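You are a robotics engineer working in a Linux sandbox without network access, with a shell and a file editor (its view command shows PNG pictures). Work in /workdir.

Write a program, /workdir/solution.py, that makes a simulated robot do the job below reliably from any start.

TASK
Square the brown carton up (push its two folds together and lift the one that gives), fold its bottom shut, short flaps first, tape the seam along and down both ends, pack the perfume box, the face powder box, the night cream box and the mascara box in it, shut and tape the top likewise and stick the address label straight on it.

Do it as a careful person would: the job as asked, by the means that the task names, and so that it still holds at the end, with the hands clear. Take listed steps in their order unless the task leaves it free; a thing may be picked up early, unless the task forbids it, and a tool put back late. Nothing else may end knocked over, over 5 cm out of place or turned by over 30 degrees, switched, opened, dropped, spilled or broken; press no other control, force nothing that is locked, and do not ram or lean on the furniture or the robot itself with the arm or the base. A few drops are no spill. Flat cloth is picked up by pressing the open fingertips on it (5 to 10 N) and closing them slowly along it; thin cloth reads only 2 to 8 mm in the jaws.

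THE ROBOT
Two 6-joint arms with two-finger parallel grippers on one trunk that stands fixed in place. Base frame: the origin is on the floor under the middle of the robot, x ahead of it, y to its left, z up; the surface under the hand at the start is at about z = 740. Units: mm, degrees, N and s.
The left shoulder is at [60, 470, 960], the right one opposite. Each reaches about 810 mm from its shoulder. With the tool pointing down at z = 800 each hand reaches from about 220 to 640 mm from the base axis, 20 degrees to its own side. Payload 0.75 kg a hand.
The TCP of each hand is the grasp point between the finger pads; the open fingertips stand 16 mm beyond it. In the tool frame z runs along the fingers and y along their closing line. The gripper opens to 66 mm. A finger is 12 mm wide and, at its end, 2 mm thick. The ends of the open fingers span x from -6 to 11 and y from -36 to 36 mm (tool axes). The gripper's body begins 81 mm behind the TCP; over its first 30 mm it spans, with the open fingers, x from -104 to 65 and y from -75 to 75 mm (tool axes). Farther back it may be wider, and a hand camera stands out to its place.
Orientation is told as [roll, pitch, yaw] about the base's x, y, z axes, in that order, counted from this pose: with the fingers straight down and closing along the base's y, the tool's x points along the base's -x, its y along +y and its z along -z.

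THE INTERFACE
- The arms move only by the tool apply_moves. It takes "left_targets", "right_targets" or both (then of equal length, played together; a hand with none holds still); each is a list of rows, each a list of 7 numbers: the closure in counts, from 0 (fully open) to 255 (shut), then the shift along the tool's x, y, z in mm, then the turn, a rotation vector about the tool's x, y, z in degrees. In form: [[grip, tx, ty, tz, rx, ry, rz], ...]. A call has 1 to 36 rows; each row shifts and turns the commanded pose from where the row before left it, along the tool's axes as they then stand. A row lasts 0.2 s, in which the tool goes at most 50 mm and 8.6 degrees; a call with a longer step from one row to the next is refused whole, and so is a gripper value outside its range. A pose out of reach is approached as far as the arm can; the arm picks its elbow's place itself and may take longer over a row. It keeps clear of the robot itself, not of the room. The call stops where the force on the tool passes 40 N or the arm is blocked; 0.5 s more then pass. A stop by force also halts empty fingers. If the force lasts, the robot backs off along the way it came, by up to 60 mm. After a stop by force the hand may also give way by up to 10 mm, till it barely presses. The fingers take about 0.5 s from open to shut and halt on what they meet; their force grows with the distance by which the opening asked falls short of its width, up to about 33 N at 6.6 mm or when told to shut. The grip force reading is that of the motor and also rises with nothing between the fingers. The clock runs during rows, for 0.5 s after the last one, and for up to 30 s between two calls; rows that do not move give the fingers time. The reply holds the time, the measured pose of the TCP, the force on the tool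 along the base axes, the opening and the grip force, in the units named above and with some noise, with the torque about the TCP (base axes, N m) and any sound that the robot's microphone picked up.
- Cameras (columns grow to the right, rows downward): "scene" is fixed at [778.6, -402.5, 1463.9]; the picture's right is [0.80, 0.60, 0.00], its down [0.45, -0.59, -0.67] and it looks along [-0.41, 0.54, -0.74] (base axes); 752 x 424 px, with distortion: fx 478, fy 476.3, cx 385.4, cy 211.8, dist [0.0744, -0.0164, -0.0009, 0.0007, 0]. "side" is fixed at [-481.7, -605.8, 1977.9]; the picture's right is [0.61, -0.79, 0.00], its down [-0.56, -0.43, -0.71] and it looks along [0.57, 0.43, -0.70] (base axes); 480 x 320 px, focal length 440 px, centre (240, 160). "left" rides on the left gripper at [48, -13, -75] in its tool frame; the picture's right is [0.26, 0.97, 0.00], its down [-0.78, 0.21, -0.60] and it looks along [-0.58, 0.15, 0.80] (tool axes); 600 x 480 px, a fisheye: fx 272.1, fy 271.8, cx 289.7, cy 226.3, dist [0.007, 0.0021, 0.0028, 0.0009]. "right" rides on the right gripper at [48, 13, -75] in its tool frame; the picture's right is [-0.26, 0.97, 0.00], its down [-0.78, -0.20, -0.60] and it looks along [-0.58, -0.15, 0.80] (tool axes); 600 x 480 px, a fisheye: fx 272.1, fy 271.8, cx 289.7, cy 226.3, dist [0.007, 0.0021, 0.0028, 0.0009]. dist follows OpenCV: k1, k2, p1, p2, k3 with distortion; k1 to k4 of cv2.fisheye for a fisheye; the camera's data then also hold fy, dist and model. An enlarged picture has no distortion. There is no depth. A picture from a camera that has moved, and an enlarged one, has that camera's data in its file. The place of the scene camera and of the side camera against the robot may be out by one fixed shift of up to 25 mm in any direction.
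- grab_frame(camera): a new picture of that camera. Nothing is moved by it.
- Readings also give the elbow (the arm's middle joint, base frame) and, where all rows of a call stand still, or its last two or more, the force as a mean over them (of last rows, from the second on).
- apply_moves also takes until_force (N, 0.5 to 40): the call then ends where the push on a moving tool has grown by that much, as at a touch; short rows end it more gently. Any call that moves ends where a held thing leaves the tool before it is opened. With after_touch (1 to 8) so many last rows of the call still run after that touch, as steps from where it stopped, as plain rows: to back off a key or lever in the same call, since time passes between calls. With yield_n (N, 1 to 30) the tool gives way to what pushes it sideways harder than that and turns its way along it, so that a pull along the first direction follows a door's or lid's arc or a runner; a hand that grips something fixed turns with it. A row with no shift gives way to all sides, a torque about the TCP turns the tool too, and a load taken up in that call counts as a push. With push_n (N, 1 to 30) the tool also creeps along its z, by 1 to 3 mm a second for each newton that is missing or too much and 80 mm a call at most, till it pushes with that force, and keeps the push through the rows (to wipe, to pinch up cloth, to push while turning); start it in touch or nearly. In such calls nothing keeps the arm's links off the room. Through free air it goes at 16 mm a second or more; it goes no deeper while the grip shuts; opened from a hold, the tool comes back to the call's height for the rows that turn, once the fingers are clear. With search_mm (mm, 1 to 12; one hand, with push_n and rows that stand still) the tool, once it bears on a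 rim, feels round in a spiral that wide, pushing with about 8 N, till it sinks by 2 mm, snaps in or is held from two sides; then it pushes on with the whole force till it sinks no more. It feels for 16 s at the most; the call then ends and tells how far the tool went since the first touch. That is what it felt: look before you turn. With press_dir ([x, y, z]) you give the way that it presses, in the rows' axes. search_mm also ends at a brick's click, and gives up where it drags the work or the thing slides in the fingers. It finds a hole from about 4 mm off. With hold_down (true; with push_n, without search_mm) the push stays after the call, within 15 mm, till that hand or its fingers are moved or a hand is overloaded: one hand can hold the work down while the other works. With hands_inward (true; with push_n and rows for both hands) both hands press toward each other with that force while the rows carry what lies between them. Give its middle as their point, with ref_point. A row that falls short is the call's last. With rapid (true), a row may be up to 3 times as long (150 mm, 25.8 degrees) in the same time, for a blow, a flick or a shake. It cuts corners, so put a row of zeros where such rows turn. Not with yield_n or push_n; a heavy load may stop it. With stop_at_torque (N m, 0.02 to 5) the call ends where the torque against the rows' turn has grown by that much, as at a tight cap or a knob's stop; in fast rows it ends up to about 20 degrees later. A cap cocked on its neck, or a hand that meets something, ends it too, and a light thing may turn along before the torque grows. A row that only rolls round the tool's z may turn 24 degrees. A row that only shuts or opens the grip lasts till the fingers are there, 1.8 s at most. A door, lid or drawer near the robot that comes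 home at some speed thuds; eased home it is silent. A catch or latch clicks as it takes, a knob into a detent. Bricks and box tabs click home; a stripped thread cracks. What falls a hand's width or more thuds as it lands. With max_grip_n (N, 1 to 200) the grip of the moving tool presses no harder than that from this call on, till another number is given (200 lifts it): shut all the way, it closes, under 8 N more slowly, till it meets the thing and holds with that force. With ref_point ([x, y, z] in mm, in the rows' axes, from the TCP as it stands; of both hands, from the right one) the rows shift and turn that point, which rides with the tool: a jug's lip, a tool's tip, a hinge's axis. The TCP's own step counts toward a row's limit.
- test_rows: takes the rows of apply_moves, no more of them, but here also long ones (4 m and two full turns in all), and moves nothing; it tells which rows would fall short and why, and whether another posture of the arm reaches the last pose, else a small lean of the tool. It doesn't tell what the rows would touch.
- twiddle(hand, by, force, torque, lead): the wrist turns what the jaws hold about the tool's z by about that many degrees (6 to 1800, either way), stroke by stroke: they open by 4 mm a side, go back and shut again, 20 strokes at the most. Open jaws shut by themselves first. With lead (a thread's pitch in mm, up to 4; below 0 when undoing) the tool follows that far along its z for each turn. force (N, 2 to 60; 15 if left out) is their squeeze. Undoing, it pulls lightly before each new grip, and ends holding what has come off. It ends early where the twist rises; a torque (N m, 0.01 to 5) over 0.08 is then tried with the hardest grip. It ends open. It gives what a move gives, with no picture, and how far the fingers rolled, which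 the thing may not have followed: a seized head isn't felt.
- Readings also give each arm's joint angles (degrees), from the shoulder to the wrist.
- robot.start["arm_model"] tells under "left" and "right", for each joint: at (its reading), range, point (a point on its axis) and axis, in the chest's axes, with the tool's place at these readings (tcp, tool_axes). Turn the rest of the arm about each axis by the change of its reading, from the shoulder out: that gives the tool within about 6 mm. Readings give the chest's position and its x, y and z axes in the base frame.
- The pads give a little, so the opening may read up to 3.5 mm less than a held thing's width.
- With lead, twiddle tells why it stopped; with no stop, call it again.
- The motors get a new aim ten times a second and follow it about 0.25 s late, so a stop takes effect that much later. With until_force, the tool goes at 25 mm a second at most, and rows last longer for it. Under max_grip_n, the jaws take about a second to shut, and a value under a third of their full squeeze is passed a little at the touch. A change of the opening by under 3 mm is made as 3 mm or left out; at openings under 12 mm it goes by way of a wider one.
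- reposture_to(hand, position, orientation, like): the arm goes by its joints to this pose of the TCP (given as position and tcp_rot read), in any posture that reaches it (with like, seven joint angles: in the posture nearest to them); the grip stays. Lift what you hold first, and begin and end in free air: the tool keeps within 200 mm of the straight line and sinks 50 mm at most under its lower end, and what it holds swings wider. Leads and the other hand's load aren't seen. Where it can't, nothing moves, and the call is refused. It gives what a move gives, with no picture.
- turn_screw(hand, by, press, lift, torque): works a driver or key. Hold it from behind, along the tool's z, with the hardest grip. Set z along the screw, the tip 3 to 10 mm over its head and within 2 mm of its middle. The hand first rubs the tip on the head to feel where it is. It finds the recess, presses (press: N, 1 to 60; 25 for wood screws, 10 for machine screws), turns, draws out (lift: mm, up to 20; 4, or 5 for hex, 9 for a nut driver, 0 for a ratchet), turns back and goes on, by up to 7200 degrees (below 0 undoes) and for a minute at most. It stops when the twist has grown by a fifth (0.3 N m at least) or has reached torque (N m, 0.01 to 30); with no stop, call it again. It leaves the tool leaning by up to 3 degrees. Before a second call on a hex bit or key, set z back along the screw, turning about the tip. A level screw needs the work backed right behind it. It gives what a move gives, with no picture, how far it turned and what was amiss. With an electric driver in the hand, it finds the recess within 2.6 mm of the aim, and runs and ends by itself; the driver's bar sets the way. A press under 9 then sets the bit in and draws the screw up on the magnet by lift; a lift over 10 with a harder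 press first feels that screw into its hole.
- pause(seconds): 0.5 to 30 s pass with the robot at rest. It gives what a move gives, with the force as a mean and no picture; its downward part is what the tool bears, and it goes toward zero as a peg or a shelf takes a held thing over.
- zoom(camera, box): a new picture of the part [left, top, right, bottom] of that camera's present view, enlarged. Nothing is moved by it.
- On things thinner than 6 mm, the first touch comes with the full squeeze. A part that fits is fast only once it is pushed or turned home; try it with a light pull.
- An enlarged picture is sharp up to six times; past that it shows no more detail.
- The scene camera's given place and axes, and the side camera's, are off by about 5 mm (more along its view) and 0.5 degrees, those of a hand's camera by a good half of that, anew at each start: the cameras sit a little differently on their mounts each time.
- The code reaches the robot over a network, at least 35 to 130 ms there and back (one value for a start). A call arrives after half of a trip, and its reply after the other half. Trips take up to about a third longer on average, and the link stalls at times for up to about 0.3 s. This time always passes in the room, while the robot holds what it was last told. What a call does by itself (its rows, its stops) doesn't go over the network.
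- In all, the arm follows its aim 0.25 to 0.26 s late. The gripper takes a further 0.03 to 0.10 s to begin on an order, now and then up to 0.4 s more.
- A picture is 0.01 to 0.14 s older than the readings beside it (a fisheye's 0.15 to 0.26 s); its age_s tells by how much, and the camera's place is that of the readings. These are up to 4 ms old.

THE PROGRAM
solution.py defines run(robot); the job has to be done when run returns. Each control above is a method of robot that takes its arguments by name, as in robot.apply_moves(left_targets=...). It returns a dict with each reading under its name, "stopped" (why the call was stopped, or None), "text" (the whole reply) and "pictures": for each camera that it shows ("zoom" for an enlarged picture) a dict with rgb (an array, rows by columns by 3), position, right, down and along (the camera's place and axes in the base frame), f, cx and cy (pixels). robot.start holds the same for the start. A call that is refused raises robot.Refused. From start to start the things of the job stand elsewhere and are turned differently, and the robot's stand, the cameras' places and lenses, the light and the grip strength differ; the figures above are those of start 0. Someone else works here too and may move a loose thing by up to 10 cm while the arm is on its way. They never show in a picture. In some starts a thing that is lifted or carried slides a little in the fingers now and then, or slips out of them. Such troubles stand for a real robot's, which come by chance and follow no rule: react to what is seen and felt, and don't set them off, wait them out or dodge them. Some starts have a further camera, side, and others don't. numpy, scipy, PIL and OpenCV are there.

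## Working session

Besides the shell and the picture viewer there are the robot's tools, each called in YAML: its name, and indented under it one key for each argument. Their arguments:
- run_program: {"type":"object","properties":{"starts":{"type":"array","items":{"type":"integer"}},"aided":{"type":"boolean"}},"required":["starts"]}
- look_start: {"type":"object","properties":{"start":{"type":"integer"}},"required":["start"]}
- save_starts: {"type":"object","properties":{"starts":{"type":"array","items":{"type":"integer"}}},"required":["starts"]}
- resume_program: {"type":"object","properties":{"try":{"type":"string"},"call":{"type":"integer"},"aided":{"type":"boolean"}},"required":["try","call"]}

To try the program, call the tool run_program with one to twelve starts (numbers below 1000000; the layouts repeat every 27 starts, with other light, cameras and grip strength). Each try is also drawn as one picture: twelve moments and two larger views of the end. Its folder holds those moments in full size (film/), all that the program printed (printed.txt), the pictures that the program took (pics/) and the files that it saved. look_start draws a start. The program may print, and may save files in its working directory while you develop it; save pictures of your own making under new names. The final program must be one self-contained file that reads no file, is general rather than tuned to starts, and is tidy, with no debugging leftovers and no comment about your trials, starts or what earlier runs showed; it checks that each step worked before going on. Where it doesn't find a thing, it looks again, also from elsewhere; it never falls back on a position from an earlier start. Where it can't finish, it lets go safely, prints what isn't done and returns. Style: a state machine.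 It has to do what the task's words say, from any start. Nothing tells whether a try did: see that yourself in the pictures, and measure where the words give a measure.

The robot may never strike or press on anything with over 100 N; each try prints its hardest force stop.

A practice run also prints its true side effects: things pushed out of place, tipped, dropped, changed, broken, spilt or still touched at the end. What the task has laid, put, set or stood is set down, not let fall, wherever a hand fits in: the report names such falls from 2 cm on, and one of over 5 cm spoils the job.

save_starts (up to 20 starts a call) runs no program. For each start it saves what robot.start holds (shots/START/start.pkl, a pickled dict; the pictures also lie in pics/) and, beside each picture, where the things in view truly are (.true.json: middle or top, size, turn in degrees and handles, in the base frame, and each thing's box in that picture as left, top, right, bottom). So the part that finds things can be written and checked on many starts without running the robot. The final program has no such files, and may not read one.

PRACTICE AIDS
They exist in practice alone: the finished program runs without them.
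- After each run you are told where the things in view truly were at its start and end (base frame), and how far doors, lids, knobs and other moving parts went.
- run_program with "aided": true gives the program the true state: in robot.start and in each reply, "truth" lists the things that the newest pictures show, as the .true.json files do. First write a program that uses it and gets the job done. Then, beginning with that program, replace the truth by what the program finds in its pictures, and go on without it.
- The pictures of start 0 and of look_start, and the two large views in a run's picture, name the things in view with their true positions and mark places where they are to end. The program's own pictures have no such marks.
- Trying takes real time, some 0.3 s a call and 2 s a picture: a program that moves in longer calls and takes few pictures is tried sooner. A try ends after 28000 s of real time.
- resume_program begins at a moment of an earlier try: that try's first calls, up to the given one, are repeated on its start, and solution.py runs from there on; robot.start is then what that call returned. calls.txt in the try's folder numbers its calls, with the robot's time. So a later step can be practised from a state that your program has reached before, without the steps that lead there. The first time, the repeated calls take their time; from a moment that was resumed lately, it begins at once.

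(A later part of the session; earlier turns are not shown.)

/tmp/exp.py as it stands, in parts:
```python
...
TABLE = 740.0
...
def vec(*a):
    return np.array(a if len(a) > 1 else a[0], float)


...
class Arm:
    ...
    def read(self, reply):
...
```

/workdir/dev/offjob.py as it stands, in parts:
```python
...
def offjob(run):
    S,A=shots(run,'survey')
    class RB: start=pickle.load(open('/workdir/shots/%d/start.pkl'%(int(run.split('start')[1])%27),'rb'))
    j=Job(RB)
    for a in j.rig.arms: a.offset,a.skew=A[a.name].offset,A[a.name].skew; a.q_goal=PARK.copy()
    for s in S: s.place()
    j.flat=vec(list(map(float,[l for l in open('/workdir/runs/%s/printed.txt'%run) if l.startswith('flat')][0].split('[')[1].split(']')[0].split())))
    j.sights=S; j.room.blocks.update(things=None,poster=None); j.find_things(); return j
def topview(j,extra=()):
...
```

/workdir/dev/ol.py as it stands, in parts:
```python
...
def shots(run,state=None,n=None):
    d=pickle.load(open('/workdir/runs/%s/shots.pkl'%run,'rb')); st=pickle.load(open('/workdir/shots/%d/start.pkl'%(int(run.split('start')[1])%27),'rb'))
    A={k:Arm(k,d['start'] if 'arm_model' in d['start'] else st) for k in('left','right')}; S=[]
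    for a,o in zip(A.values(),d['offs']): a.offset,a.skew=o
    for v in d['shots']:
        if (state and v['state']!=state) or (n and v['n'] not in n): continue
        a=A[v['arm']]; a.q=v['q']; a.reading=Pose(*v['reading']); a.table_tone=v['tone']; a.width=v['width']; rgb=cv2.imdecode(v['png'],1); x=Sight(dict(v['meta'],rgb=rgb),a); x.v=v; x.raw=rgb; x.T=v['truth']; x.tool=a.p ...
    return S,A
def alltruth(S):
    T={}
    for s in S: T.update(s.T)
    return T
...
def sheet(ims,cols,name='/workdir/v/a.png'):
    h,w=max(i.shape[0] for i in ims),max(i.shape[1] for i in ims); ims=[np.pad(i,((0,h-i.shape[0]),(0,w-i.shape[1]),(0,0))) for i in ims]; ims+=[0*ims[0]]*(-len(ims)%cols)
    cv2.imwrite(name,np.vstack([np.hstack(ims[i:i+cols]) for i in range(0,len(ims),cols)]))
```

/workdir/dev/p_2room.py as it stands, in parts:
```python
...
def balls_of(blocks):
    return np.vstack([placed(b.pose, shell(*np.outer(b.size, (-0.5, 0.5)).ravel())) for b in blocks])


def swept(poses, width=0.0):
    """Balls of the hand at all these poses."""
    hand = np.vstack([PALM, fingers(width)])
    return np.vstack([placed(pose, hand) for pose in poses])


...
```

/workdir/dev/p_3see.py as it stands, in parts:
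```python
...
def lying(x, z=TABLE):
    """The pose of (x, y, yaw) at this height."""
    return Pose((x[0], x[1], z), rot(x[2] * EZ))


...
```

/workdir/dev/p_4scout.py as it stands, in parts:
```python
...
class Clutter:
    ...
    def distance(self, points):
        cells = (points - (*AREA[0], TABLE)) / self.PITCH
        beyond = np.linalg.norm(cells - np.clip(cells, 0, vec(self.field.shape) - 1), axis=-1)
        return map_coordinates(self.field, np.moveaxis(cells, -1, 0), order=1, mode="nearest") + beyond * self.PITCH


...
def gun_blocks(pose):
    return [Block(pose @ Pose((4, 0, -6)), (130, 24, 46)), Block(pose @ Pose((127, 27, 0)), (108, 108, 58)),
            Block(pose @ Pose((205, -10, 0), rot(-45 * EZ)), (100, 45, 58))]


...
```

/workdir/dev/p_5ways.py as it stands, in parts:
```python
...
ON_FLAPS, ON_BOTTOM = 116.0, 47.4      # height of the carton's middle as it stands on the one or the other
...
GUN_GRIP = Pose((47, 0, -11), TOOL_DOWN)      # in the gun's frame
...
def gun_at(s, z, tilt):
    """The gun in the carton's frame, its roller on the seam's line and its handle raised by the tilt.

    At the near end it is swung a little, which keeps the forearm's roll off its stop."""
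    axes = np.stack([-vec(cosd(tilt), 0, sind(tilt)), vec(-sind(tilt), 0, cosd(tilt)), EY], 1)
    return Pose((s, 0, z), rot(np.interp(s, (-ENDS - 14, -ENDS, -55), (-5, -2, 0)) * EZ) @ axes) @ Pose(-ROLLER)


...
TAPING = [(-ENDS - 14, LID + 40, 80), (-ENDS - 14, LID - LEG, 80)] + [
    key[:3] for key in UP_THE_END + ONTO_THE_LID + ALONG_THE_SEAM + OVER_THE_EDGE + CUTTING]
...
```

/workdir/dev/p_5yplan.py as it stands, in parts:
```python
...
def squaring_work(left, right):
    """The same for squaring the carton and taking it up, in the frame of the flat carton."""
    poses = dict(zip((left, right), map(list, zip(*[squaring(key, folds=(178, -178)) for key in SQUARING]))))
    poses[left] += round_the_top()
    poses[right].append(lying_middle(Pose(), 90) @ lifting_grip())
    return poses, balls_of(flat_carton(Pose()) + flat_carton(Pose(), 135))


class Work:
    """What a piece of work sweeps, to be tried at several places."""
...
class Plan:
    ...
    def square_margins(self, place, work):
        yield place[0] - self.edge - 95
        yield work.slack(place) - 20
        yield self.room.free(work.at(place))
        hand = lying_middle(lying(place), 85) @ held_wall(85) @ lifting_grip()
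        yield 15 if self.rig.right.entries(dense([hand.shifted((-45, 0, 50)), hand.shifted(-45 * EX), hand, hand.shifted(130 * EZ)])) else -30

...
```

```bash
cd /workdir; cat > /tmp/a.py <<'E'
exec(open('/workdir/dev/offjob.py').read())
import io,contextlib
ims=[]
for r in ('110_start39','110_start31','110_start29'):
    with contextlib.redirect_stdout(io.StringIO()): j=offjob(r)
    ims.append(topview(j)[:,50:560]); 
    if '39' in r:
        C=lying((393,107,24),TABLE+ON_BOTTOM); cl=j.room.blocks['clutter']
        for k in TAPING[-9:]:
            g=C@gun_at(*k); out=[]
            for b in (swept([g@GUN_GRIP],22),balls_of(gun_blocks(g))):
                d=cl.distance(b[:,:3])-b[:,3]; out+=[round(d.min()),b[d.argmin(),:3].round()]
            print(vec(k),*out)
        print([(int(200+8*i),int(h)) for i,h in enumerate(cl.height[:,(230+560)//8]) if h][:12])
        S,_=shots(r,'survey'); T=alltruth(S); print({k:v for k,v in T['carton leaflet'].items() if k in('centre','size','tilt','foot_top_z')})
    if '31' in r:
        w=Work(*squaring_work(*j.rig.arms))
        for x in product((450,470),(90,105,120),(-15,-5,5)): print(x,vec(list(j.plan.square_margins(vec(x),w))).round()[1:],end='; ')
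sheet(ims,3)
E
python3 /tmp/a.py
```

```text
[95.  62.5 24. ] 47 [648. 191. 948.] 11 [712. 217. 980.]
[99.  62.5 22. ] 38 [655. 194. 942.] 8 [720. 221. 972.]
[120.5  62.5  20. ] 16 [677. 204. 936.] 4 [725. 223. 956.]
[119.5  44.   20. ] 9 [676. 204. 917.] 1 [720. 221. 948.]
[116.5  42.   20. ] 11 [674. 202. 915.] 1 [721. 221. 935.]
[116.5   5.   20. ] -1 [674. 202. 878.] -6 [702. 213. 891.]
[118.5   8.   45. ] 65 [627. 202. 948.] 34 [ 690.  208. 1019.]
[124.5  11.   62. ] 114 [584. 264. 923.] 98 [546. 143. 794.]
[156.5  19.   62. ] 92 [615. 197. 991.] 69 [575. 156. 802.]
[(648, 20), (656, 44), (664, 52), (672, 76), (680, 92), (688, 111), (696, 130), (704, 149), (712, 168), (720, 76), (728, 76), (736, 68)]Traceback (most recent call last):
  File "/tmp/a.py", line 15, in <module>
    S,_=shots(r,'survey'); T=alltruth(S); print({k:v for k,v in T['carton leaflet'].items() if k in('centre','size','tilt','foot_top_z')})
                                                                ~^^^^^^^^^^^^^^^^^^
KeyError: 'carton leaflet'
```

View /workdir/v/a.png

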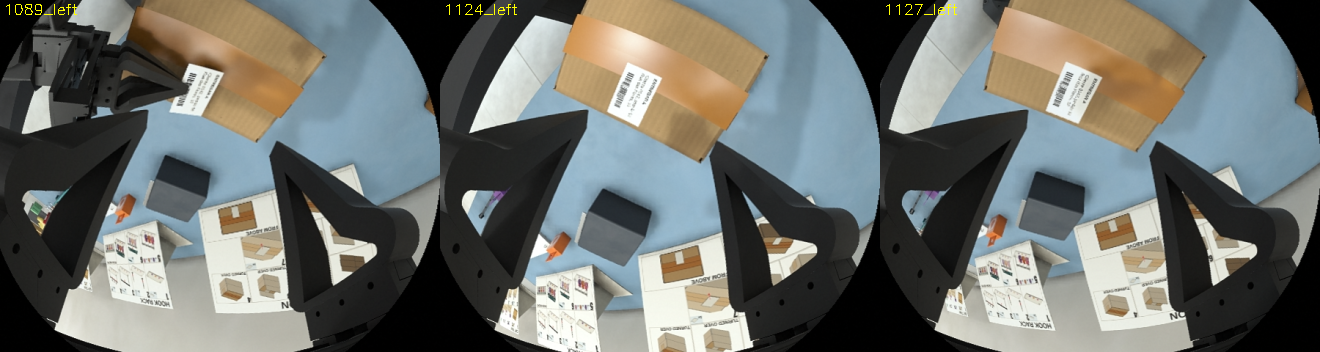

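```bash
cd /workdir; ls; ls dev; wc -l dev/core.py dev/p_*.py; cat dev/std.txt; cat dev/mk.sh
```

```text
__pycache__
dev
pics
runs
shots
solution.py
start0
v
c2.py
cal1.py
cal2.py
cal3.py
calib.py
core.py
core_old.py
cv.py
dbg.py
ed.py
exp1.txt
geo.py
harness.py
last.sh
layouts.py
lib0.py
m.py
mj.sh
mk.sh
mock.py
mockjob.py
off.py
offjob.py
ol.py
ov.py
p_1cam.py
p_2room.py
p_3see.py
p_4scout.py
p_5ways.py
p_5yplan.py
p_6job.py
pack1.py
pr.sh
rp.sh
s.py
sl.sh
st.sh
std.txt
stubs.py
study1.py
sv.py
t.py
zs.sh
   411 dev/core.py
    62 dev/p_1cam.py
   188 dev/p_2room.py
   243 dev/p_3see.py
   270 dev/p_4scout.py
   264 dev/p_5ways.py
   156 dev/p_5yplan.py
   839 dev/p_6job.py
  2433 total
def before(j): j.troubles.clear()
def after(j):
    global END
    if j.troubles.total()>2: END=j.state
    if j.state=='back_off': tell()
#!/bin/bash
# mk.sh < experiment : builds solution.py from the parts, the harness and stdin
cd /workdir; cat dev/core.py $(ls dev/p_*.py 2>/dev/null) dev/harness.py - > solution.py; python3 -m py_compile solution.py
```

```bash
cd /workdir/dev; cat p_6job.py
```

```text
# ---------------------------------------------------------------- the job

TRIES = 4      # of one state
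BACK_TO = {"find_things": "survey", "square": "drag", "hold_short_flaps": "fold_short_flaps", "trap_short_flaps": "fold_short_flaps",
           "fold_long_flaps": "press_left_flap", "shut_lid": "press_left_flap", "start_tape": "put_gun_back",
           "run_tape": "put_gun_back", "check_tape": "press_left_flap", "lay_label": "take_label"}
"""Where the job is taken up again after a state has failed, if not at that state."""


class Job:
    """The state machine: each state does one step, checks it and names the next state."""

    def __init__(self, robot):
        self.rig = Rig(robot)
        self.left, self.right = self.rig.arms
        self.room = Room(self.rig)
        self.scout = Scout(self.rig, self.room)
        self.state = self.again = "survey"
        self.troubles, self.strokes = Counter(), 0
        self.holding, self.taken = dict.fromkeys(self.rig.arms), {}
        self.to_do = ["square the carton up", "shut and tape its bottom", *["pack the " + name for name in PACKING],
                      "shut and tape its top", "stick the label straight on it"]

    def advance(self):
        state = self.state
        try:
            self.state = getattr(self, state)()
        except (Trouble, self.rig.robot.Refused) as why:
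            print("%s: %s" % (state, why))
            self.troubles[state] += 1
            if state != "back_off":
                self.again = BACK_TO.get(state, state) if self.troubles[state] < TRIES else "give_up"
            self.state = "back_off" if self.troubles["back_off"] + self.troubles["give_up"] < 2 * TRIES else "done"

    def tick(self, step):
        self.to_do = [other for other in self.to_do if other != step]
        self.troubles.clear()

    def back_off(self):
        """After a step that failed, put a box or the carton back and get the hands off the work, unless they are needed."""
        for arm in self.rig.arms:
            name, held = self.holding[arm], arm.grip == SHUT and arm.width > 0.8
            if name == "gun" and held:
                self.rig.move(arm, arm.pose.shifted(max(TABLE + 330 - arm.pose.p[2], 0) * EZ), step=15)
            elif name in self.taken and held:
                self.put_back(arm)
            elif name not in ("lid", "label"):
                if name:
                    self.room.blocks[name] = self.taken[name][1]
                self.holding[arm], self.room.carried[arm], arm.load = None, np.zeros((0, 4)), NO_LOAD
                if arm.pose.p[2] < TABLE + 260:
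                    if arm.grip > 200:
                        self.rig.set_grip({arm: opening(arm.width + 14)})
                    self.rig.move(arm, arm.pose.back(35), arm.pose.back(35).shifted(40 * EZ), step=15)
        return self.again

    def put_back(self, arm):
        """Set what the hand holds down where it was taken."""
        name = self.holding[arm]
        hand, thing = self.taken[name]
        self.room.enter(arm, [from_above(hand, 50)], None, tuple(self.room.blocks)[1:])
        self.rig.move(arm, hand, step=6)
        self.let_go(arm, arm.width + 14, hand.back(45))
        self.room.blocks[name] = thing

    def give_up(self):
        """Put the gun back, let go of the lid and get both hands clear."""
        if self.holding[self.left] == "gun":
            self.put_gun_back()
        self.holding[self.right] = None
        self.back_off()
        return "finish"

    def finish(self):
        self.scout.park(*self.rig.arms)
        return "done"

    def take_up(self, arm, name, hand, height):
        """Lift the thing that the hand has gripped at this pose."""
        thing = self.room.blocks.pop(name)
        self.holding[arm], self.taken[name] = name, (hand, thing)
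        self.room.carried[arm] = placed(hand.inv(), thinned(balls_of(getattr(thing, "blocks", [thing])), 18))
        self.rig.move(arm, hand.shifted(height * EZ), step=15)

    def let_go(self, arm, width, *ways, step=15):
        self.rig.set_grip({arm: opening(width)})
        self.holding[arm], self.room.carried[arm] = None, np.zeros((0, 4))
        self.rig.move(arm, *ways, step=step)

    # ---- finding out where things are

    def survey(self):
        self.room.blocks.update(things=Block(Pose((700, 0, TABLE)), (1000, 3000, 200)),
                                poster=Block(Pose((880, 0, 900)), (400, 3000, 400)), wall=wall_beyond(620))
        round_carton, beside = self.scout.survey()
        self.flat, shares = calibrate(self.rig.arms, round_carton)
        print("flat", self.flat, shares.min())  # DEV
        for arm in self.rig.arms:
            arm.q_goal = arm.q + arm.offset
            if sum(s.arm is arm and share > 0.6 for s, share in zip(round_carton, shares)) < 6:
                raise Trouble("the pictures of the flat carton do not agree")
        self.sights = round_carton + beside
        for s in self.sights:
            s.place()
        return "find_things"

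    def find_things(self):
        sights, blocks = self.sights, self.room.blocks
        edge, end = table_ends(sights)
        area = vec(edge + 8, end - 1080), vec(520, 1070)

        def sure(name, found, least):
            print(name, found[0], round(found[1], 2))  # DEV
            if found[1] < least:
                raise Trouble("the %s is not to be seen" % name)
            return found[0]

        self.gun = lying(sure("tape gun", find_gun(sights, area), 0.3), GUN_Z)
        self.label = sure("label", find_label(sights, area), 0.25)
        known = {"carton": flat_carton(lying(self.flat)), "gun": gun_blocks(self.gun), "feeder": feeder_blocks(self.label)}
        self.boxes = {}
        for name in BOXES:
            self.boxes[name] = lying(sure(name, find_box(name, sights, sum(known.values(), []), area), 0.5))
            known[name] = [box_block(name, place_of(self.boxes[name]))]
        del blocks["things"], blocks["poster"]
        blocks.update(clutter=Clutter(sights, sum(known.values(), []), edge, end), gun=Group(known["gun"]),
                      feeder=Group(known["feeder"]), wall=wall_beyond(end))
        self.plan = Plan(self.rig, self.room, edge, self.flat, self.gun)
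        blocks.update({name: known[name][0] for name in BOXES}, carton=Group(known["carton"]))
        self.sights = []
        return "clear"

    def note_box(self, name, foot):
        self.boxes[name] = foot
        self.room.blocks[name] = box_block(name, place_of(foot), foot.p[2])

    def search_box(self, name):
        """Look for a box round where it was last seen, then all over the table."""
        blocks, last = self.room.blocks, self.boxes[name].p
        others = [box_block(n, place_of(self.boxes[n])) for n in self.boxes if n != name]
        others += blocks["gun"].blocks + blocks["feeder"].blocks
        blocks[name] = Block(Pose(last), (260, 260, 100))
        sights = []
        for targets in ([last], [(x, y, TABLE) for y in (-220, 50, 300, 500) for x in (400, 560)]):
            for target in targets:
                arm = self.left if target[1] > 30 else self.right
                sights += self.scout.look_round([arm], target, ((10, 150), (35, 100), (35, -150)), 280)
            corner, extent = (last[:2] - 170, (340, 340)) if len(targets) == 1 else ((self.plan.edge, -400), (480, 1080))
            place, share = find_box(name, sights, others + blocks["carton"].blocks, (vec(corner), vec(extent)))
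            print("   search", name, place, share)  # DEV
            if share > 0.5:
                return self.note_box(name, lying(place))
        raise Trouble("the %s is not to be seen" % name)

    def measure_carton(self, sights, shape, guess, spread):
        """Fit the carton's shape to the pictures, and keep clear of it from now on."""
        x, share, error = fit(sights, shape, guess, spread, "card", (16, 10, 6, 3))
        print("   carton", x, round(share, 2), error)  # DEV
        if share < 0.75:
            x, share, error = fit(sights, shape, search_carton(sights, shape, guess), spread, "card", (16, 10, 6, 3))
            print("   carton searched", x, round(share, 2), error)  # DEV
        if share < 0.6 or error[:3].max() > 3:
            raise Trouble("the carton is not as it should be")
        self.room.blocks["carton"] = Group(shape(x))
        return x

    # ---- handling the boxes

    def take_box(self, arm, name, grips):
        """Pick a box up with the best of these grips; returns that one's number."""
        for _ in range(3):
            foot = self.boxes[name]
            rank = self.room.enter(arm, [head_on(foot @ grip, 90) for grip in grips], OPEN, (name, "table", "carton"))
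            place, share, _ = fit_box(name, [self.scout.shot(arm)], place_of(foot), foot.p[2])
            print("   box", name, place - place_of(foot), round(share, 2))  # DEV
            if share > 0.45:
                break
            self.search_box(name)
        else:
            raise Trouble("the %s does not stay in sight" % name)
        self.note_box(name, lying(place, foot.p[2]))
        hand = self.boxes[name] @ grips[rank]
        self.rig.settle({arm: hand.back(38)})
        self.rig.move(arm, hand, step=10)
        self.rig.set_grip({arm: SHUT}, 12)
        self.check_held(arm, name)
        self.take_up(arm, name, hand, 50)
        return rank

    def check_held(self, arm, name):
        if not -6 < arm.width - BOXES[name][1][1] < 3:
            raise Trouble("the %s is not in the %s hand" % (name, arm.name))

    def set_box(self, arm, name, foot, grip, height=45.0):
        """Set the held box down with its foot at this pose."""
        hand = foot @ grip
        self.room.enter(arm, [from_above(hand, height)], None)
        self.rig.settle({arm: hand.shifted(0.25 * height * EZ)}, 2.0)
        self.rig.move(arm, hand.shifted(-EZ), step=5)
        self.check_held(arm, name)
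        self.let_go(arm, BOXES[name][1][1] + 14, hand.back(25), hand.back(25).shifted((height - 15) * EZ))
        self.note_box(name, foot)

    def relay_place(self, name, lean):
        """Where on the flat carton the right hand can set a box so that the left one reaches it."""
        feet = [Pose(lying(self.flat) @ vec(x, y, 11), rot(90 * EZ)) for x in (-70, 0, 70) for y in range(-125, 126, 25)]
        return max(feet, key=lambda foot: min(self.right.slack(foot @ box_grip(name, lean)),
                                              self.left.slack(foot @ box_grip(name, 30, 180))))

    def clear(self):
        """Take a box that is in the way, or out of the left hand's reach, toward a place where it can wait."""
        for name in sorted(BOXES, key=lambda n: -self.boxes[n].p[1]):
            foot = self.boxes[name]
            if foot.p[2] == TABLE and min(self.plan.waiting_room(name, place_of(foot))) > 3:
                continue
            reach = max(self.left.slack(foot @ box_grip(name, 42, turn)) for turn in box_turns(name))
            arm = self.left if reach > 20 else self.right
            facing = bearing(arm, foot.p) - place_of(foot)[2]
            ways = list(product((0, 15, 30, 42), sorted(box_turns(name), key=lambda turn: abs(wrap(turn - facing)))))
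            if arm is self.right:
                ways = [(lean, turn) for lean, turn in ways if arm.slack(self.relay_place(name, lean) @ box_grip(name, lean)) > 15]
            self.scout.park(self.right if arm is self.left else self.left)
            lean, _ = ways[self.take_box(arm, name, [box_grip(name, *way) for way in ways])]
            goal = lying(self.plan.waiting_place(name, box_grip(name, lean))) if arm is self.left else self.relay_place(name, lean)
            self.set_box(arm, name, goal, box_grip(name, lean))
            return "clear"
        return "drag"

    # ---- squaring the carton up

    def drag(self):
        """Slide the flat carton to where there is room to square it."""
        sights = self.scout.look_round(self.rig.arms, (*self.flat[:2], TABLE), [(25, 110)], 320)
        place = max((find_flat(s) for s in sights), key=lambda found: found[2])[0]
        self.flat = self.measure_carton(sights, lambda x: flat_carton(lying(x)), turn_to_slit(sights, place), (10, 10, 5))
        stops = self.plan.drag_stops(self.flat)
        self.strokes += 1
        if np.abs((stops[-1] - stops[0]) * (1, 1, 3)).max() < 3 + self.strokes:
            self.strokes = 0
            return "square"
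        if self.strokes > 12:
            raise Trouble("the flat carton does not follow the fingers")
        self.stroke(self.flat, next((stop for stop in stops[1:] if np.abs((stop - self.flat) * (1, 1, 3)).max() > 18), stops[-1]))
        return "drag"

    def stroke(self, start, end):
        """Press two fingertips on the flat carton and move it; a single one can only shift it."""
        rig, tracks = self.rig, {}
        offsets = {arm: drag_offset(arm, start, end) for arm in rig.arms}
        slack = {arm: min(map(arm.slack, dragging(arm, start, end, offsets[arm], 13))) for arm in rig.arms}
        if min(slack.values()) < 10:
            offsets, end = {max(slack, key=slack.get): np.zeros(3)}, vec(*self.plan.square[:2], start[2])
        for arm, offset in offsets.items():
            options = [dragging(arm, start, end, offset, lean) for lean in (13, 3)]
            tracks[arm] = options[self.room.enter(arm, [from_above(t[0], 40) + t[1:] for t in options], SHUT)]
        rig.move_all({arm: [track[0].shifted(4 * EZ)] for arm, track in tracks.items()}, 12)
        rig.play({arm: track[:1] * 3 + track[1:] + track[-1:] for arm, track in tracks.items()},
                 pushes={arm: [(-newtons * EZ, TIP) for newtons in (2, 4, 5)]
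                         + [(5 * (unit(b.p - a.p) - EZ), TIP) for a, b in zip(track, track[1:])]
                         for arm, track in tracks.items()})
        print("   stroke", start, end, *[(arm.pose.p - track[-1].p, arm.force) for arm, track in tracks.items()])  # DEV
        self.flat, self.room.blocks["carton"] = end, Group(flat_carton(lying(end)))
        rig.move_all({arm: [track[-1].shifted(d * EZ) for d in (4, 40)] for arm, track in tracks.items()}, 15)

    def square(self):
        """Push the carton's folds together and lift the right one, till its walls have been past square."""
        rig, frame, left, right = self.rig, lying(self.flat), self.left, self.right
        tips = dict(zip(rig.arms, FOLD_TIPS))
        harder = 1.3 if self.troubles["square"] else 1.0

        def hands(key=SQUARING[0], **where):
            return {arm: frame @ pose for arm, pose in zip(rig.arms, squaring(key, **where))}

        def tips_at(axis):
            return vec([(frame.inv() @ arm.pose @ tips[arm])[axis] for arm in rig.arms])

        def press(keys, least=0.0, **where):
            forces = {left: [(0, -max(harder * key[1], least), -3) for key in keys],
                      right: [(0, harder * key[1], -key[2]) for key in keys]}
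            rig.play({arm: [hands(key, **where)[arm] for key in keys] for arm in rig.arms},
< truncated lines 283-552 >
...clutter"))
            place, share, _ = fit_gun([self.scout.shot(left)], place_of(self.gun))
            print("   gun", place - place_of(self.gun), round(share, 2))  # DEV
            if share > 0.5:
                break
            self.search_gun()
        else:
            raise Trouble("the tape gun does not stay in sight")
        self.note_gun(lying(place, GUN_Z))
        hands = [gun @ GUN_GRIP for gun in gun_rising(self.gun, self.plan.slide(self.gun)) + [gun_aloft(self.gun)]]
        rig.settle({left: hands[0].shifted(52 * EZ)})
        rig.move(left, hands[0], step=10)
        rig.set_grip({left: SHUT})
        self.check_gun()
        self.take_up(left, "gun", hands[0], 0)
        rig.play({left: hands[1:13]})
        left.load = GUN_LOAD
        rig.move(left, *hands[13:], step=18, turn=5)
        self.slip = np.zeros(6)
        self.see_gun()
        return "start_tape"

    def search_gun(self):
        sights = self.scout.look_round([self.left], self.gun @ vec(90, 0, 0), ((10, 150), (30, 100), (25, -150)), 330)
        place, share = find_gun(sights, (self.gun.p[:2] - 150, vec(450, 350)))
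        if share < 0.3:
            raise Trouble("the tape gun is not to be seen")
        self.note_gun(lying(place, GUN_Z))

    def has_gun(self):
        return 17 < self.left.width < 34

    def check_gun(self):
        if not self.has_gun():
            raise Trouble("the tape gun is not in the hand")

    @property
    def gun_grip(self):
        """The hand's pose on the gun; making up for all of its cocking would pry the fingers open."""
        return slipped(np.r_[self.slip[:5], np.clip(self.slip[5], -4, 4)])

    def see_gun(self):
        """Measure how the gun sits in the fingers."""
        self.check_gun()
        sight, hand, best = self.scout.shot(self.left), self.left.pose, (0.5, self.slip)
        for turn, shift in product((0, -8, 8, -16, 16), (0, 4, -4)):
            x, share, _ = fit([sight], lambda x: gun_reds(hand @ slipped(x).inv()), self.slip * (1, 0, 1, 0, 1, 1) + (0, 0, shift, 0, turn, 0),
                              (3, 0.7, 3, 1.2, 6, 4), "reddish", (10, 6, 3, 2), 4.0, "not reddish")
            if share > best[0]:
                best = share, x
            if share > 0.82:
                break
        self.slip = best[1]; self.share = best[0]

    def roll(self, *keys, step=5.0):
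        """Take the gun's roller through these keys, keeping it on the seam; returns where it has got to."""
        left = self.left
        for *place, along, up in keys:
            self.move(left, gun_at(*place).shifted(self.steering * EY) @ self.gun_grip, step=step, turn=3,
                      push=(self.carton.R @ (along, 0, up), self.gun_grip.inv() @ ROLLER))
            self.see_gun()
            reached, meant = (self.carton.inv() @ hand @ slipped(self.slip).inv() @ ROLLER for hand in (left.pose, left.goal))
            self.steering = np.clip(0.4 * self.steering - 0.6 * (reached - meant)[1], -8, 8)
            gunrep(self, vec(*place, along, up).round())  # DEV
        return reached

    def start_tape(self):
        """Lay the tape up the near end and onto the lid; it rips off the roll as it is laid."""
        rig, left = self.rig, self.left
        self.enter(left, [gun_at(*key) @ self.gun_grip for key in TAPING], None)
        self.see_gun()
        self.steering = 0.0
        rig.heard.clear()
        self.move(left, gun_at(*TAPING[1]) @ self.gun_grip, step=12)
        rig.settle({left: left.goal}, 1.5)
        self.roll(*UP_THE_END, *ONTO_THE_LID)
        if rig.heard["rip"] < 2 or rig.heard["snap"]:
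            raise Trouble("the tape has not caught")
        return "run_tape"

    def run_tape(self):
        """With the right hand beside the seam, lay the tape along it and down the far end, and cut it."""
        rig, left, right = self.rig, self.left, self.right
        self.holding[right] = None
        rig.move(right, right.goal.shifted(15 * EZ), step=5)
        self.move(right, beside_seam().shifted(15 * EZ), beside_seam().shifted(10 * EZ), step=15)
        self.press({right: [(beside_seam().shifted(up * EZ), -newtons * EZ) for up, newtons in stepped([(10, 0), (0, 0), (0, 18)], 3)]})
        self.roll(*ALONG_THE_SEAM, step=7)
        self.roll(*OVER_THE_EDGE, step=4)
        for depth in range(18, 90, 7):
            if self.roll((ENDS, LID - depth, *OVER_THE_EDGE[-1][2:]), step=3)[2] < LID - LEG + 5:
                break
        self.roll(*CUTTING)
        self.move(left, gun_at(ENDS + 40, LID + 60, 60) @ self.gun_grip, step=15)
        print("   heard", rig.heard)  # DEV
        rig.move(right, right.goal.shifted(20 * EZ), right.goal.shifted(20 * EZ).back(60), step=12)
        return "put_gun_back"

    def put_gun_back(self):
        rig, left = self.rig, self.left
        self.see_gun()
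        hands = [gun @ self.gun_grip for gun in gun_rising(self.gun, self.plan.slide(self.gun)) + [gun_aloft(self.gun)]][::-1]
        self.room.enter(left, [hands], None, ("table", "clutter"))
        rig.move(left, hands[1].shifted(10 * EZ), *hands[2:8], step=18, turn=5)
        left.load = NO_LOAD
        rig.play({left: hands[8:]})
        self.let_go(left, 50, hands[-1].shifted(80 * EZ))
        self.note_gun(self.gun)
        return "take_gun" if self.holding[self.right] else "check_tape"

    def check_tape(self):
        """See whether the tape runs all the way; if not, the seam is taped again."""
        sights = self.see_carton(self.rig.arms, down=ALL_FLAPS)
        sights += self.scout.look_round([self.left], self.carton @ vec(LENGTH / 2, 0, 20), ((50, 50, 150),), 200)
        near_end, seam, far_end = np.split(tape_shown(sights, self.carton, LEG - 10), (4, -4))
        if seam.any():
            self.flaps[:] = 90
        if near_end.all() and seam.all() and far_end.all():
            self.tick("shut and tape its " + ("top" if self.turned else "bottom"))
        elif self.troubles["check_tape"] < 2 or not seam.any():
            raise Trouble("the tape does not run all the way")
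        return "take_label" if self.turned else "tip_over"

    # ---- turning the carton over and packing it

    def tip_over(self):
        """Take the carton between both hands and lay it on its far end."""
        rig = self.rig
        self.see_carton(rig.arms, ((30, 110),))
        start = place_of(self.carton)
        frames = [lying(start + share * (self.plan.turning - start)) @ tipping(share) for share in np.linspace(0, 1, 33)]
        for arm in rig.arms:
            self.room.enter(arm, [[frames[0] @ tongs(arm, 30), *[frame @ tongs(arm) for frame in frames[::4]]]], OPEN)
        rig.settle({arm: frames[0] @ tongs(arm, 8) for arm in rig.arms}, 1.5)

        def carry(steps):
            rig.play({arm: [frame @ tongs(arm, off) for frame, off, _ in steps] for arm in rig.arms},
                     pushes={arm: [(-arm.side * newtons * frame.R[:, 1], TIP) for frame, _, newtons in steps] for arm in rig.arms})

        carry([(frames[0], *key) for key in stepped([(8, 0), (0, 0), (0, 12)], 4)])
        print("   tongs", [frames[0].inv() @ arm.pose @ TIP for arm in rig.arms])  # DEV
        if abs(np.linalg.norm(self.left.pose @ TIP - self.right.pose @ TIP) - WIDTH - 2 * CARD) > 12:
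            raise Trouble("the carton is not between the hands")
        carry([(frame, 0, 12) for frame in frames + frames[-1:]])
        print("   tongs", [frames[-1].inv() @ arm.pose @ TIP for arm in rig.arms])  # DEV
        carry([(frames[-1], *key) for key in stepped([(0, 12), (0, 0), (30, 0)], 4)])
        self.stance = righting(0)
        self.carton = lying(self.plan.turning) @ self.stance
        self.note_flaps(0, 0, 0, 0)
        return "set_upright"

    def set_upright(self):
        """Take the carton by a top flap and stand it on its bottom."""
        rig, left = self.rig, self.left
        self.see_carton(rig.arms, ((30, 110), (45, 170, 30)))
        start, grip = place_of(self.carton @ self.stance.inv()), righting_grip(self.flaps[LEFT])
        hands = [lying(start + share * (self.plan.station - start)) @ righting(share) @ grip for share in np.linspace(0, 1, 33)]
        self.room.enter(left, [[hands[0].back(50), *hands[::4]]], opening(40))
        rig.move(left, hands[0], step=10)
        rig.set_grip({left: SHUT})
        self.check_flap(left)
        rig.play({left: hands})
        self.check_flap(left)
        self.stance = Pose(ON_BOTTOM * EZ)
        self.carton = lying(self.plan.station) @ self.stance
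        self.move(left, grip, push=(-2 * EZ, TIP))
        report(self, "upright")  # DEV
        self.note_flaps(*self.flaps)
        self.spread_flaps()
        return "pack"

    def spread_flaps(self):
        """Bend both long flaps outward, to make room for the hand; the left hand has hold of the left one."""
        left, right, start = self.left, self.right, self.flaps[RIGHT]
        self.enter(right, from_above(spreading(start, 18), 55) + [spreading(angle) for angle in (start, WIDE, SPREAD)], SHUT)
        self.move(right, spreading(start, 18), step=12)
        self.push_flap(right, spreading, RIGHT, [(start, 18, 0), (start, 0, 0), *[(-a, 0, -n) for a, n in BENDING[:-1]], (SPREAD, 0, -3)])
        report(self, "right out")  # DEV
        self.press({left: [(righting_grip(angle), -2 * EZ) for angle in np.linspace(self.flaps[LEFT], SPREAD - 10, 18)]})
        report(self, "left out")  # DEV
        easing = np.linspace(0, 1, 10)
        self.press({left: [(righting_grip(angle), 0 * EZ) for angle in SPREAD + easing * (WIDE - SPREAD)],
                    right: [(spreading(SPREAD + t * (WIDE - SPREAD), 12 * t), 0 * EZ) for t in easing]})
        self.move(right, spreading(WIDE, 12).shifted(50 * EZ), step=12)
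        self.let_go(left, 30, self.carton @ righting_grip(WIDE).back(70))
        self.note_flaps(WIDE, 0, WIDE, 0)

    def pack(self):
        """Put the next box into the carton."""
        name = next((name for name in PACKING if name in self.boxes), None)
        if name is None:
            return "crease_flaps"
        along, z = PACKING[name][:2]
        if len(self.boxes) == len(BOXES):
            self.see_carton(self.rig.arms)
        self.take_box(self.left, name, [packing_grip(name, turn) for turn in box_turns(name)])
        self.set_box(self.left, name, self.carton @ Pose((along, 0, z)), packing_grip(name), 135 - z)
        del self.boxes[name], self.room.blocks[name]
        self.tick("pack the " + name)
        return "pack"

    # ---- the label

    def see_label(self):
        """Measure where the label hangs off its feeder, which may have been moved."""
        middle = vec(*self.label[:2], LABEL_Z)
        sights = self.scout.look_round([self.right], middle, ((15, 150), (30, 100)), 230)
        place, share, _ = fit_label(sights, self.label)
        print("   label", place - self.label, round(share, 2))  # DEV
        if share < 0.4:
            sights += self.scout.look_round([self.right], middle, ((10, 150), (35, 100), (35, -150), (35, 40)), 300)
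            place, share = find_label(sights, (middle[:2] - 170, vec(340, 340)))
        if share < 0.25:
            raise Trouble("the label is not to be seen")
        self.label = place
        self.room.blocks["feeder"] = Group(feeder_blocks(place))

    def take_label(self):
        """Pinch the edge of the label that stands off the feeder, and peel it up."""
        rig, right = self.rig, self.right
        if self.holding[right]:
            return "lay_label"
        self.see_label()
        label = lying(self.label, LABEL_Z)
        ways = [(lean, *way) for way in product((0, 20, -20), (1, -1)) for lean in (18, 26)
                if right.entries(dense([self.carton @ LABEL_PLACE @ hand for hand in labelling(*way)]))]
        paths = [[*head_on(label @ label_grip(*way), 50), label @ label_grip(*way, 45)] for way in ways]
        rank = self.room.enter(right, paths, opening(24), ("feeder",))
        self.label_way, (_, hand, lifted) = ways[rank][1:], paths[rank]
        rig.settle({right: hand.back(25)})
        rig.move(right, hand, step=6)
        rig.set_grip({right: SHUT})
        rig.move(right, hand.shifted(10 * EZ), step=3)
        rig.move(right, lifted, step=6)
        self.holding[right], self.room.carried[right] = "label", placed(hand.inv(), balls_of([Block(label, LABEL)]))
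        return "lay_label"

    def lay_label(self):
        """Lay the label's far edge on the lid, press it on with the left hand and slide the right one out."""
        rig, left, right = self.rig, self.left, self.right
        high, over, down, out = labelling(*self.label_way)
        self.enter(right, [LABEL_PLACE @ hand for hand in (high, over, down, out)], None)
        rig.settle({right: self.carton @ LABEL_PLACE @ over})
        held = right.pose @ label_grip(0, *self.label_way).inv()
        sights = self.scout.look_round([left], held.p, ((20, 60), (25, 120)), 220)
        x, share, _ = fit(sights, lambda x: [Block(held @ lying(x, 0), LABEL)], (0, 0, 0), (4, 4, 10), "white", (12, 6, 3), 3.0, "not white")
        print("   label in hand", x, round(share, 2))  # DEV
        if share < 0.3:
            self.holding[right] = None
            raise Trouble("the label is not in the hand")
        place = LABEL_PLACE @ lying(x, 0).inv()
        rig.settle({right: self.carton @ place @ over})
        self.move(right, place @ down, step=3)
        self.enter(left, [on_label(-10, height) for height in (60, 0)], opening(36))
        self.dab(-10)
        self.let_go(right, 6, self.carton @ place @ out, step=4)
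        return "press_label"

    def dab(self, along):
        """Press the label on with both left fingertips."""
        left = self.left
        self.rig.move(left, left.goal.shifted(max(self.carton.p[2] + LID + 28 - left.goal.p[2], 0) * EZ), step=5)
        self.rig.settle({left: self.carton @ on_label(along, 12)}, 1.5)
        self.press({left: [(on_label(along, height), -newtons * EZ) for height, newtons in stepped([(12, 0), (0, 0), (0, 10)], 4)]})

    def press_label(self):
        for along in (2, 14):
            self.dab(along)
        self.move(self.left, on_label(along, 50), step=10)
        return "check_label"

    def check_label(self):
        goal = self.carton @ LABEL_PLACE
        self.scout.park(self.right)
        sights = self.scout.look_round([self.left], goal.p, ((15, 60), (20, 130)), 220)
        place, share, _ = fit_label(sights, place_of(goal), goal.p[2], (14, 7, 3))
        print("   label on lid", place - place_of(goal), round(share, 2)); labelrep(self, "end")  # DEV
        if share < 0.6 or abs(place[2] - place_of(goal)[2]) > 5:
            raise Trouble("the label does not lie straight on the lid")
        self.tick("stick the label straight on it")
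        return "finish"


def run(robot):
    job = Job(robot)
    while job.state != "done":
        job.advance()
    print("Not done: " + "; ".join(job.to_do) if job.to_do else "The carton is packed, taped and labelled.")
```

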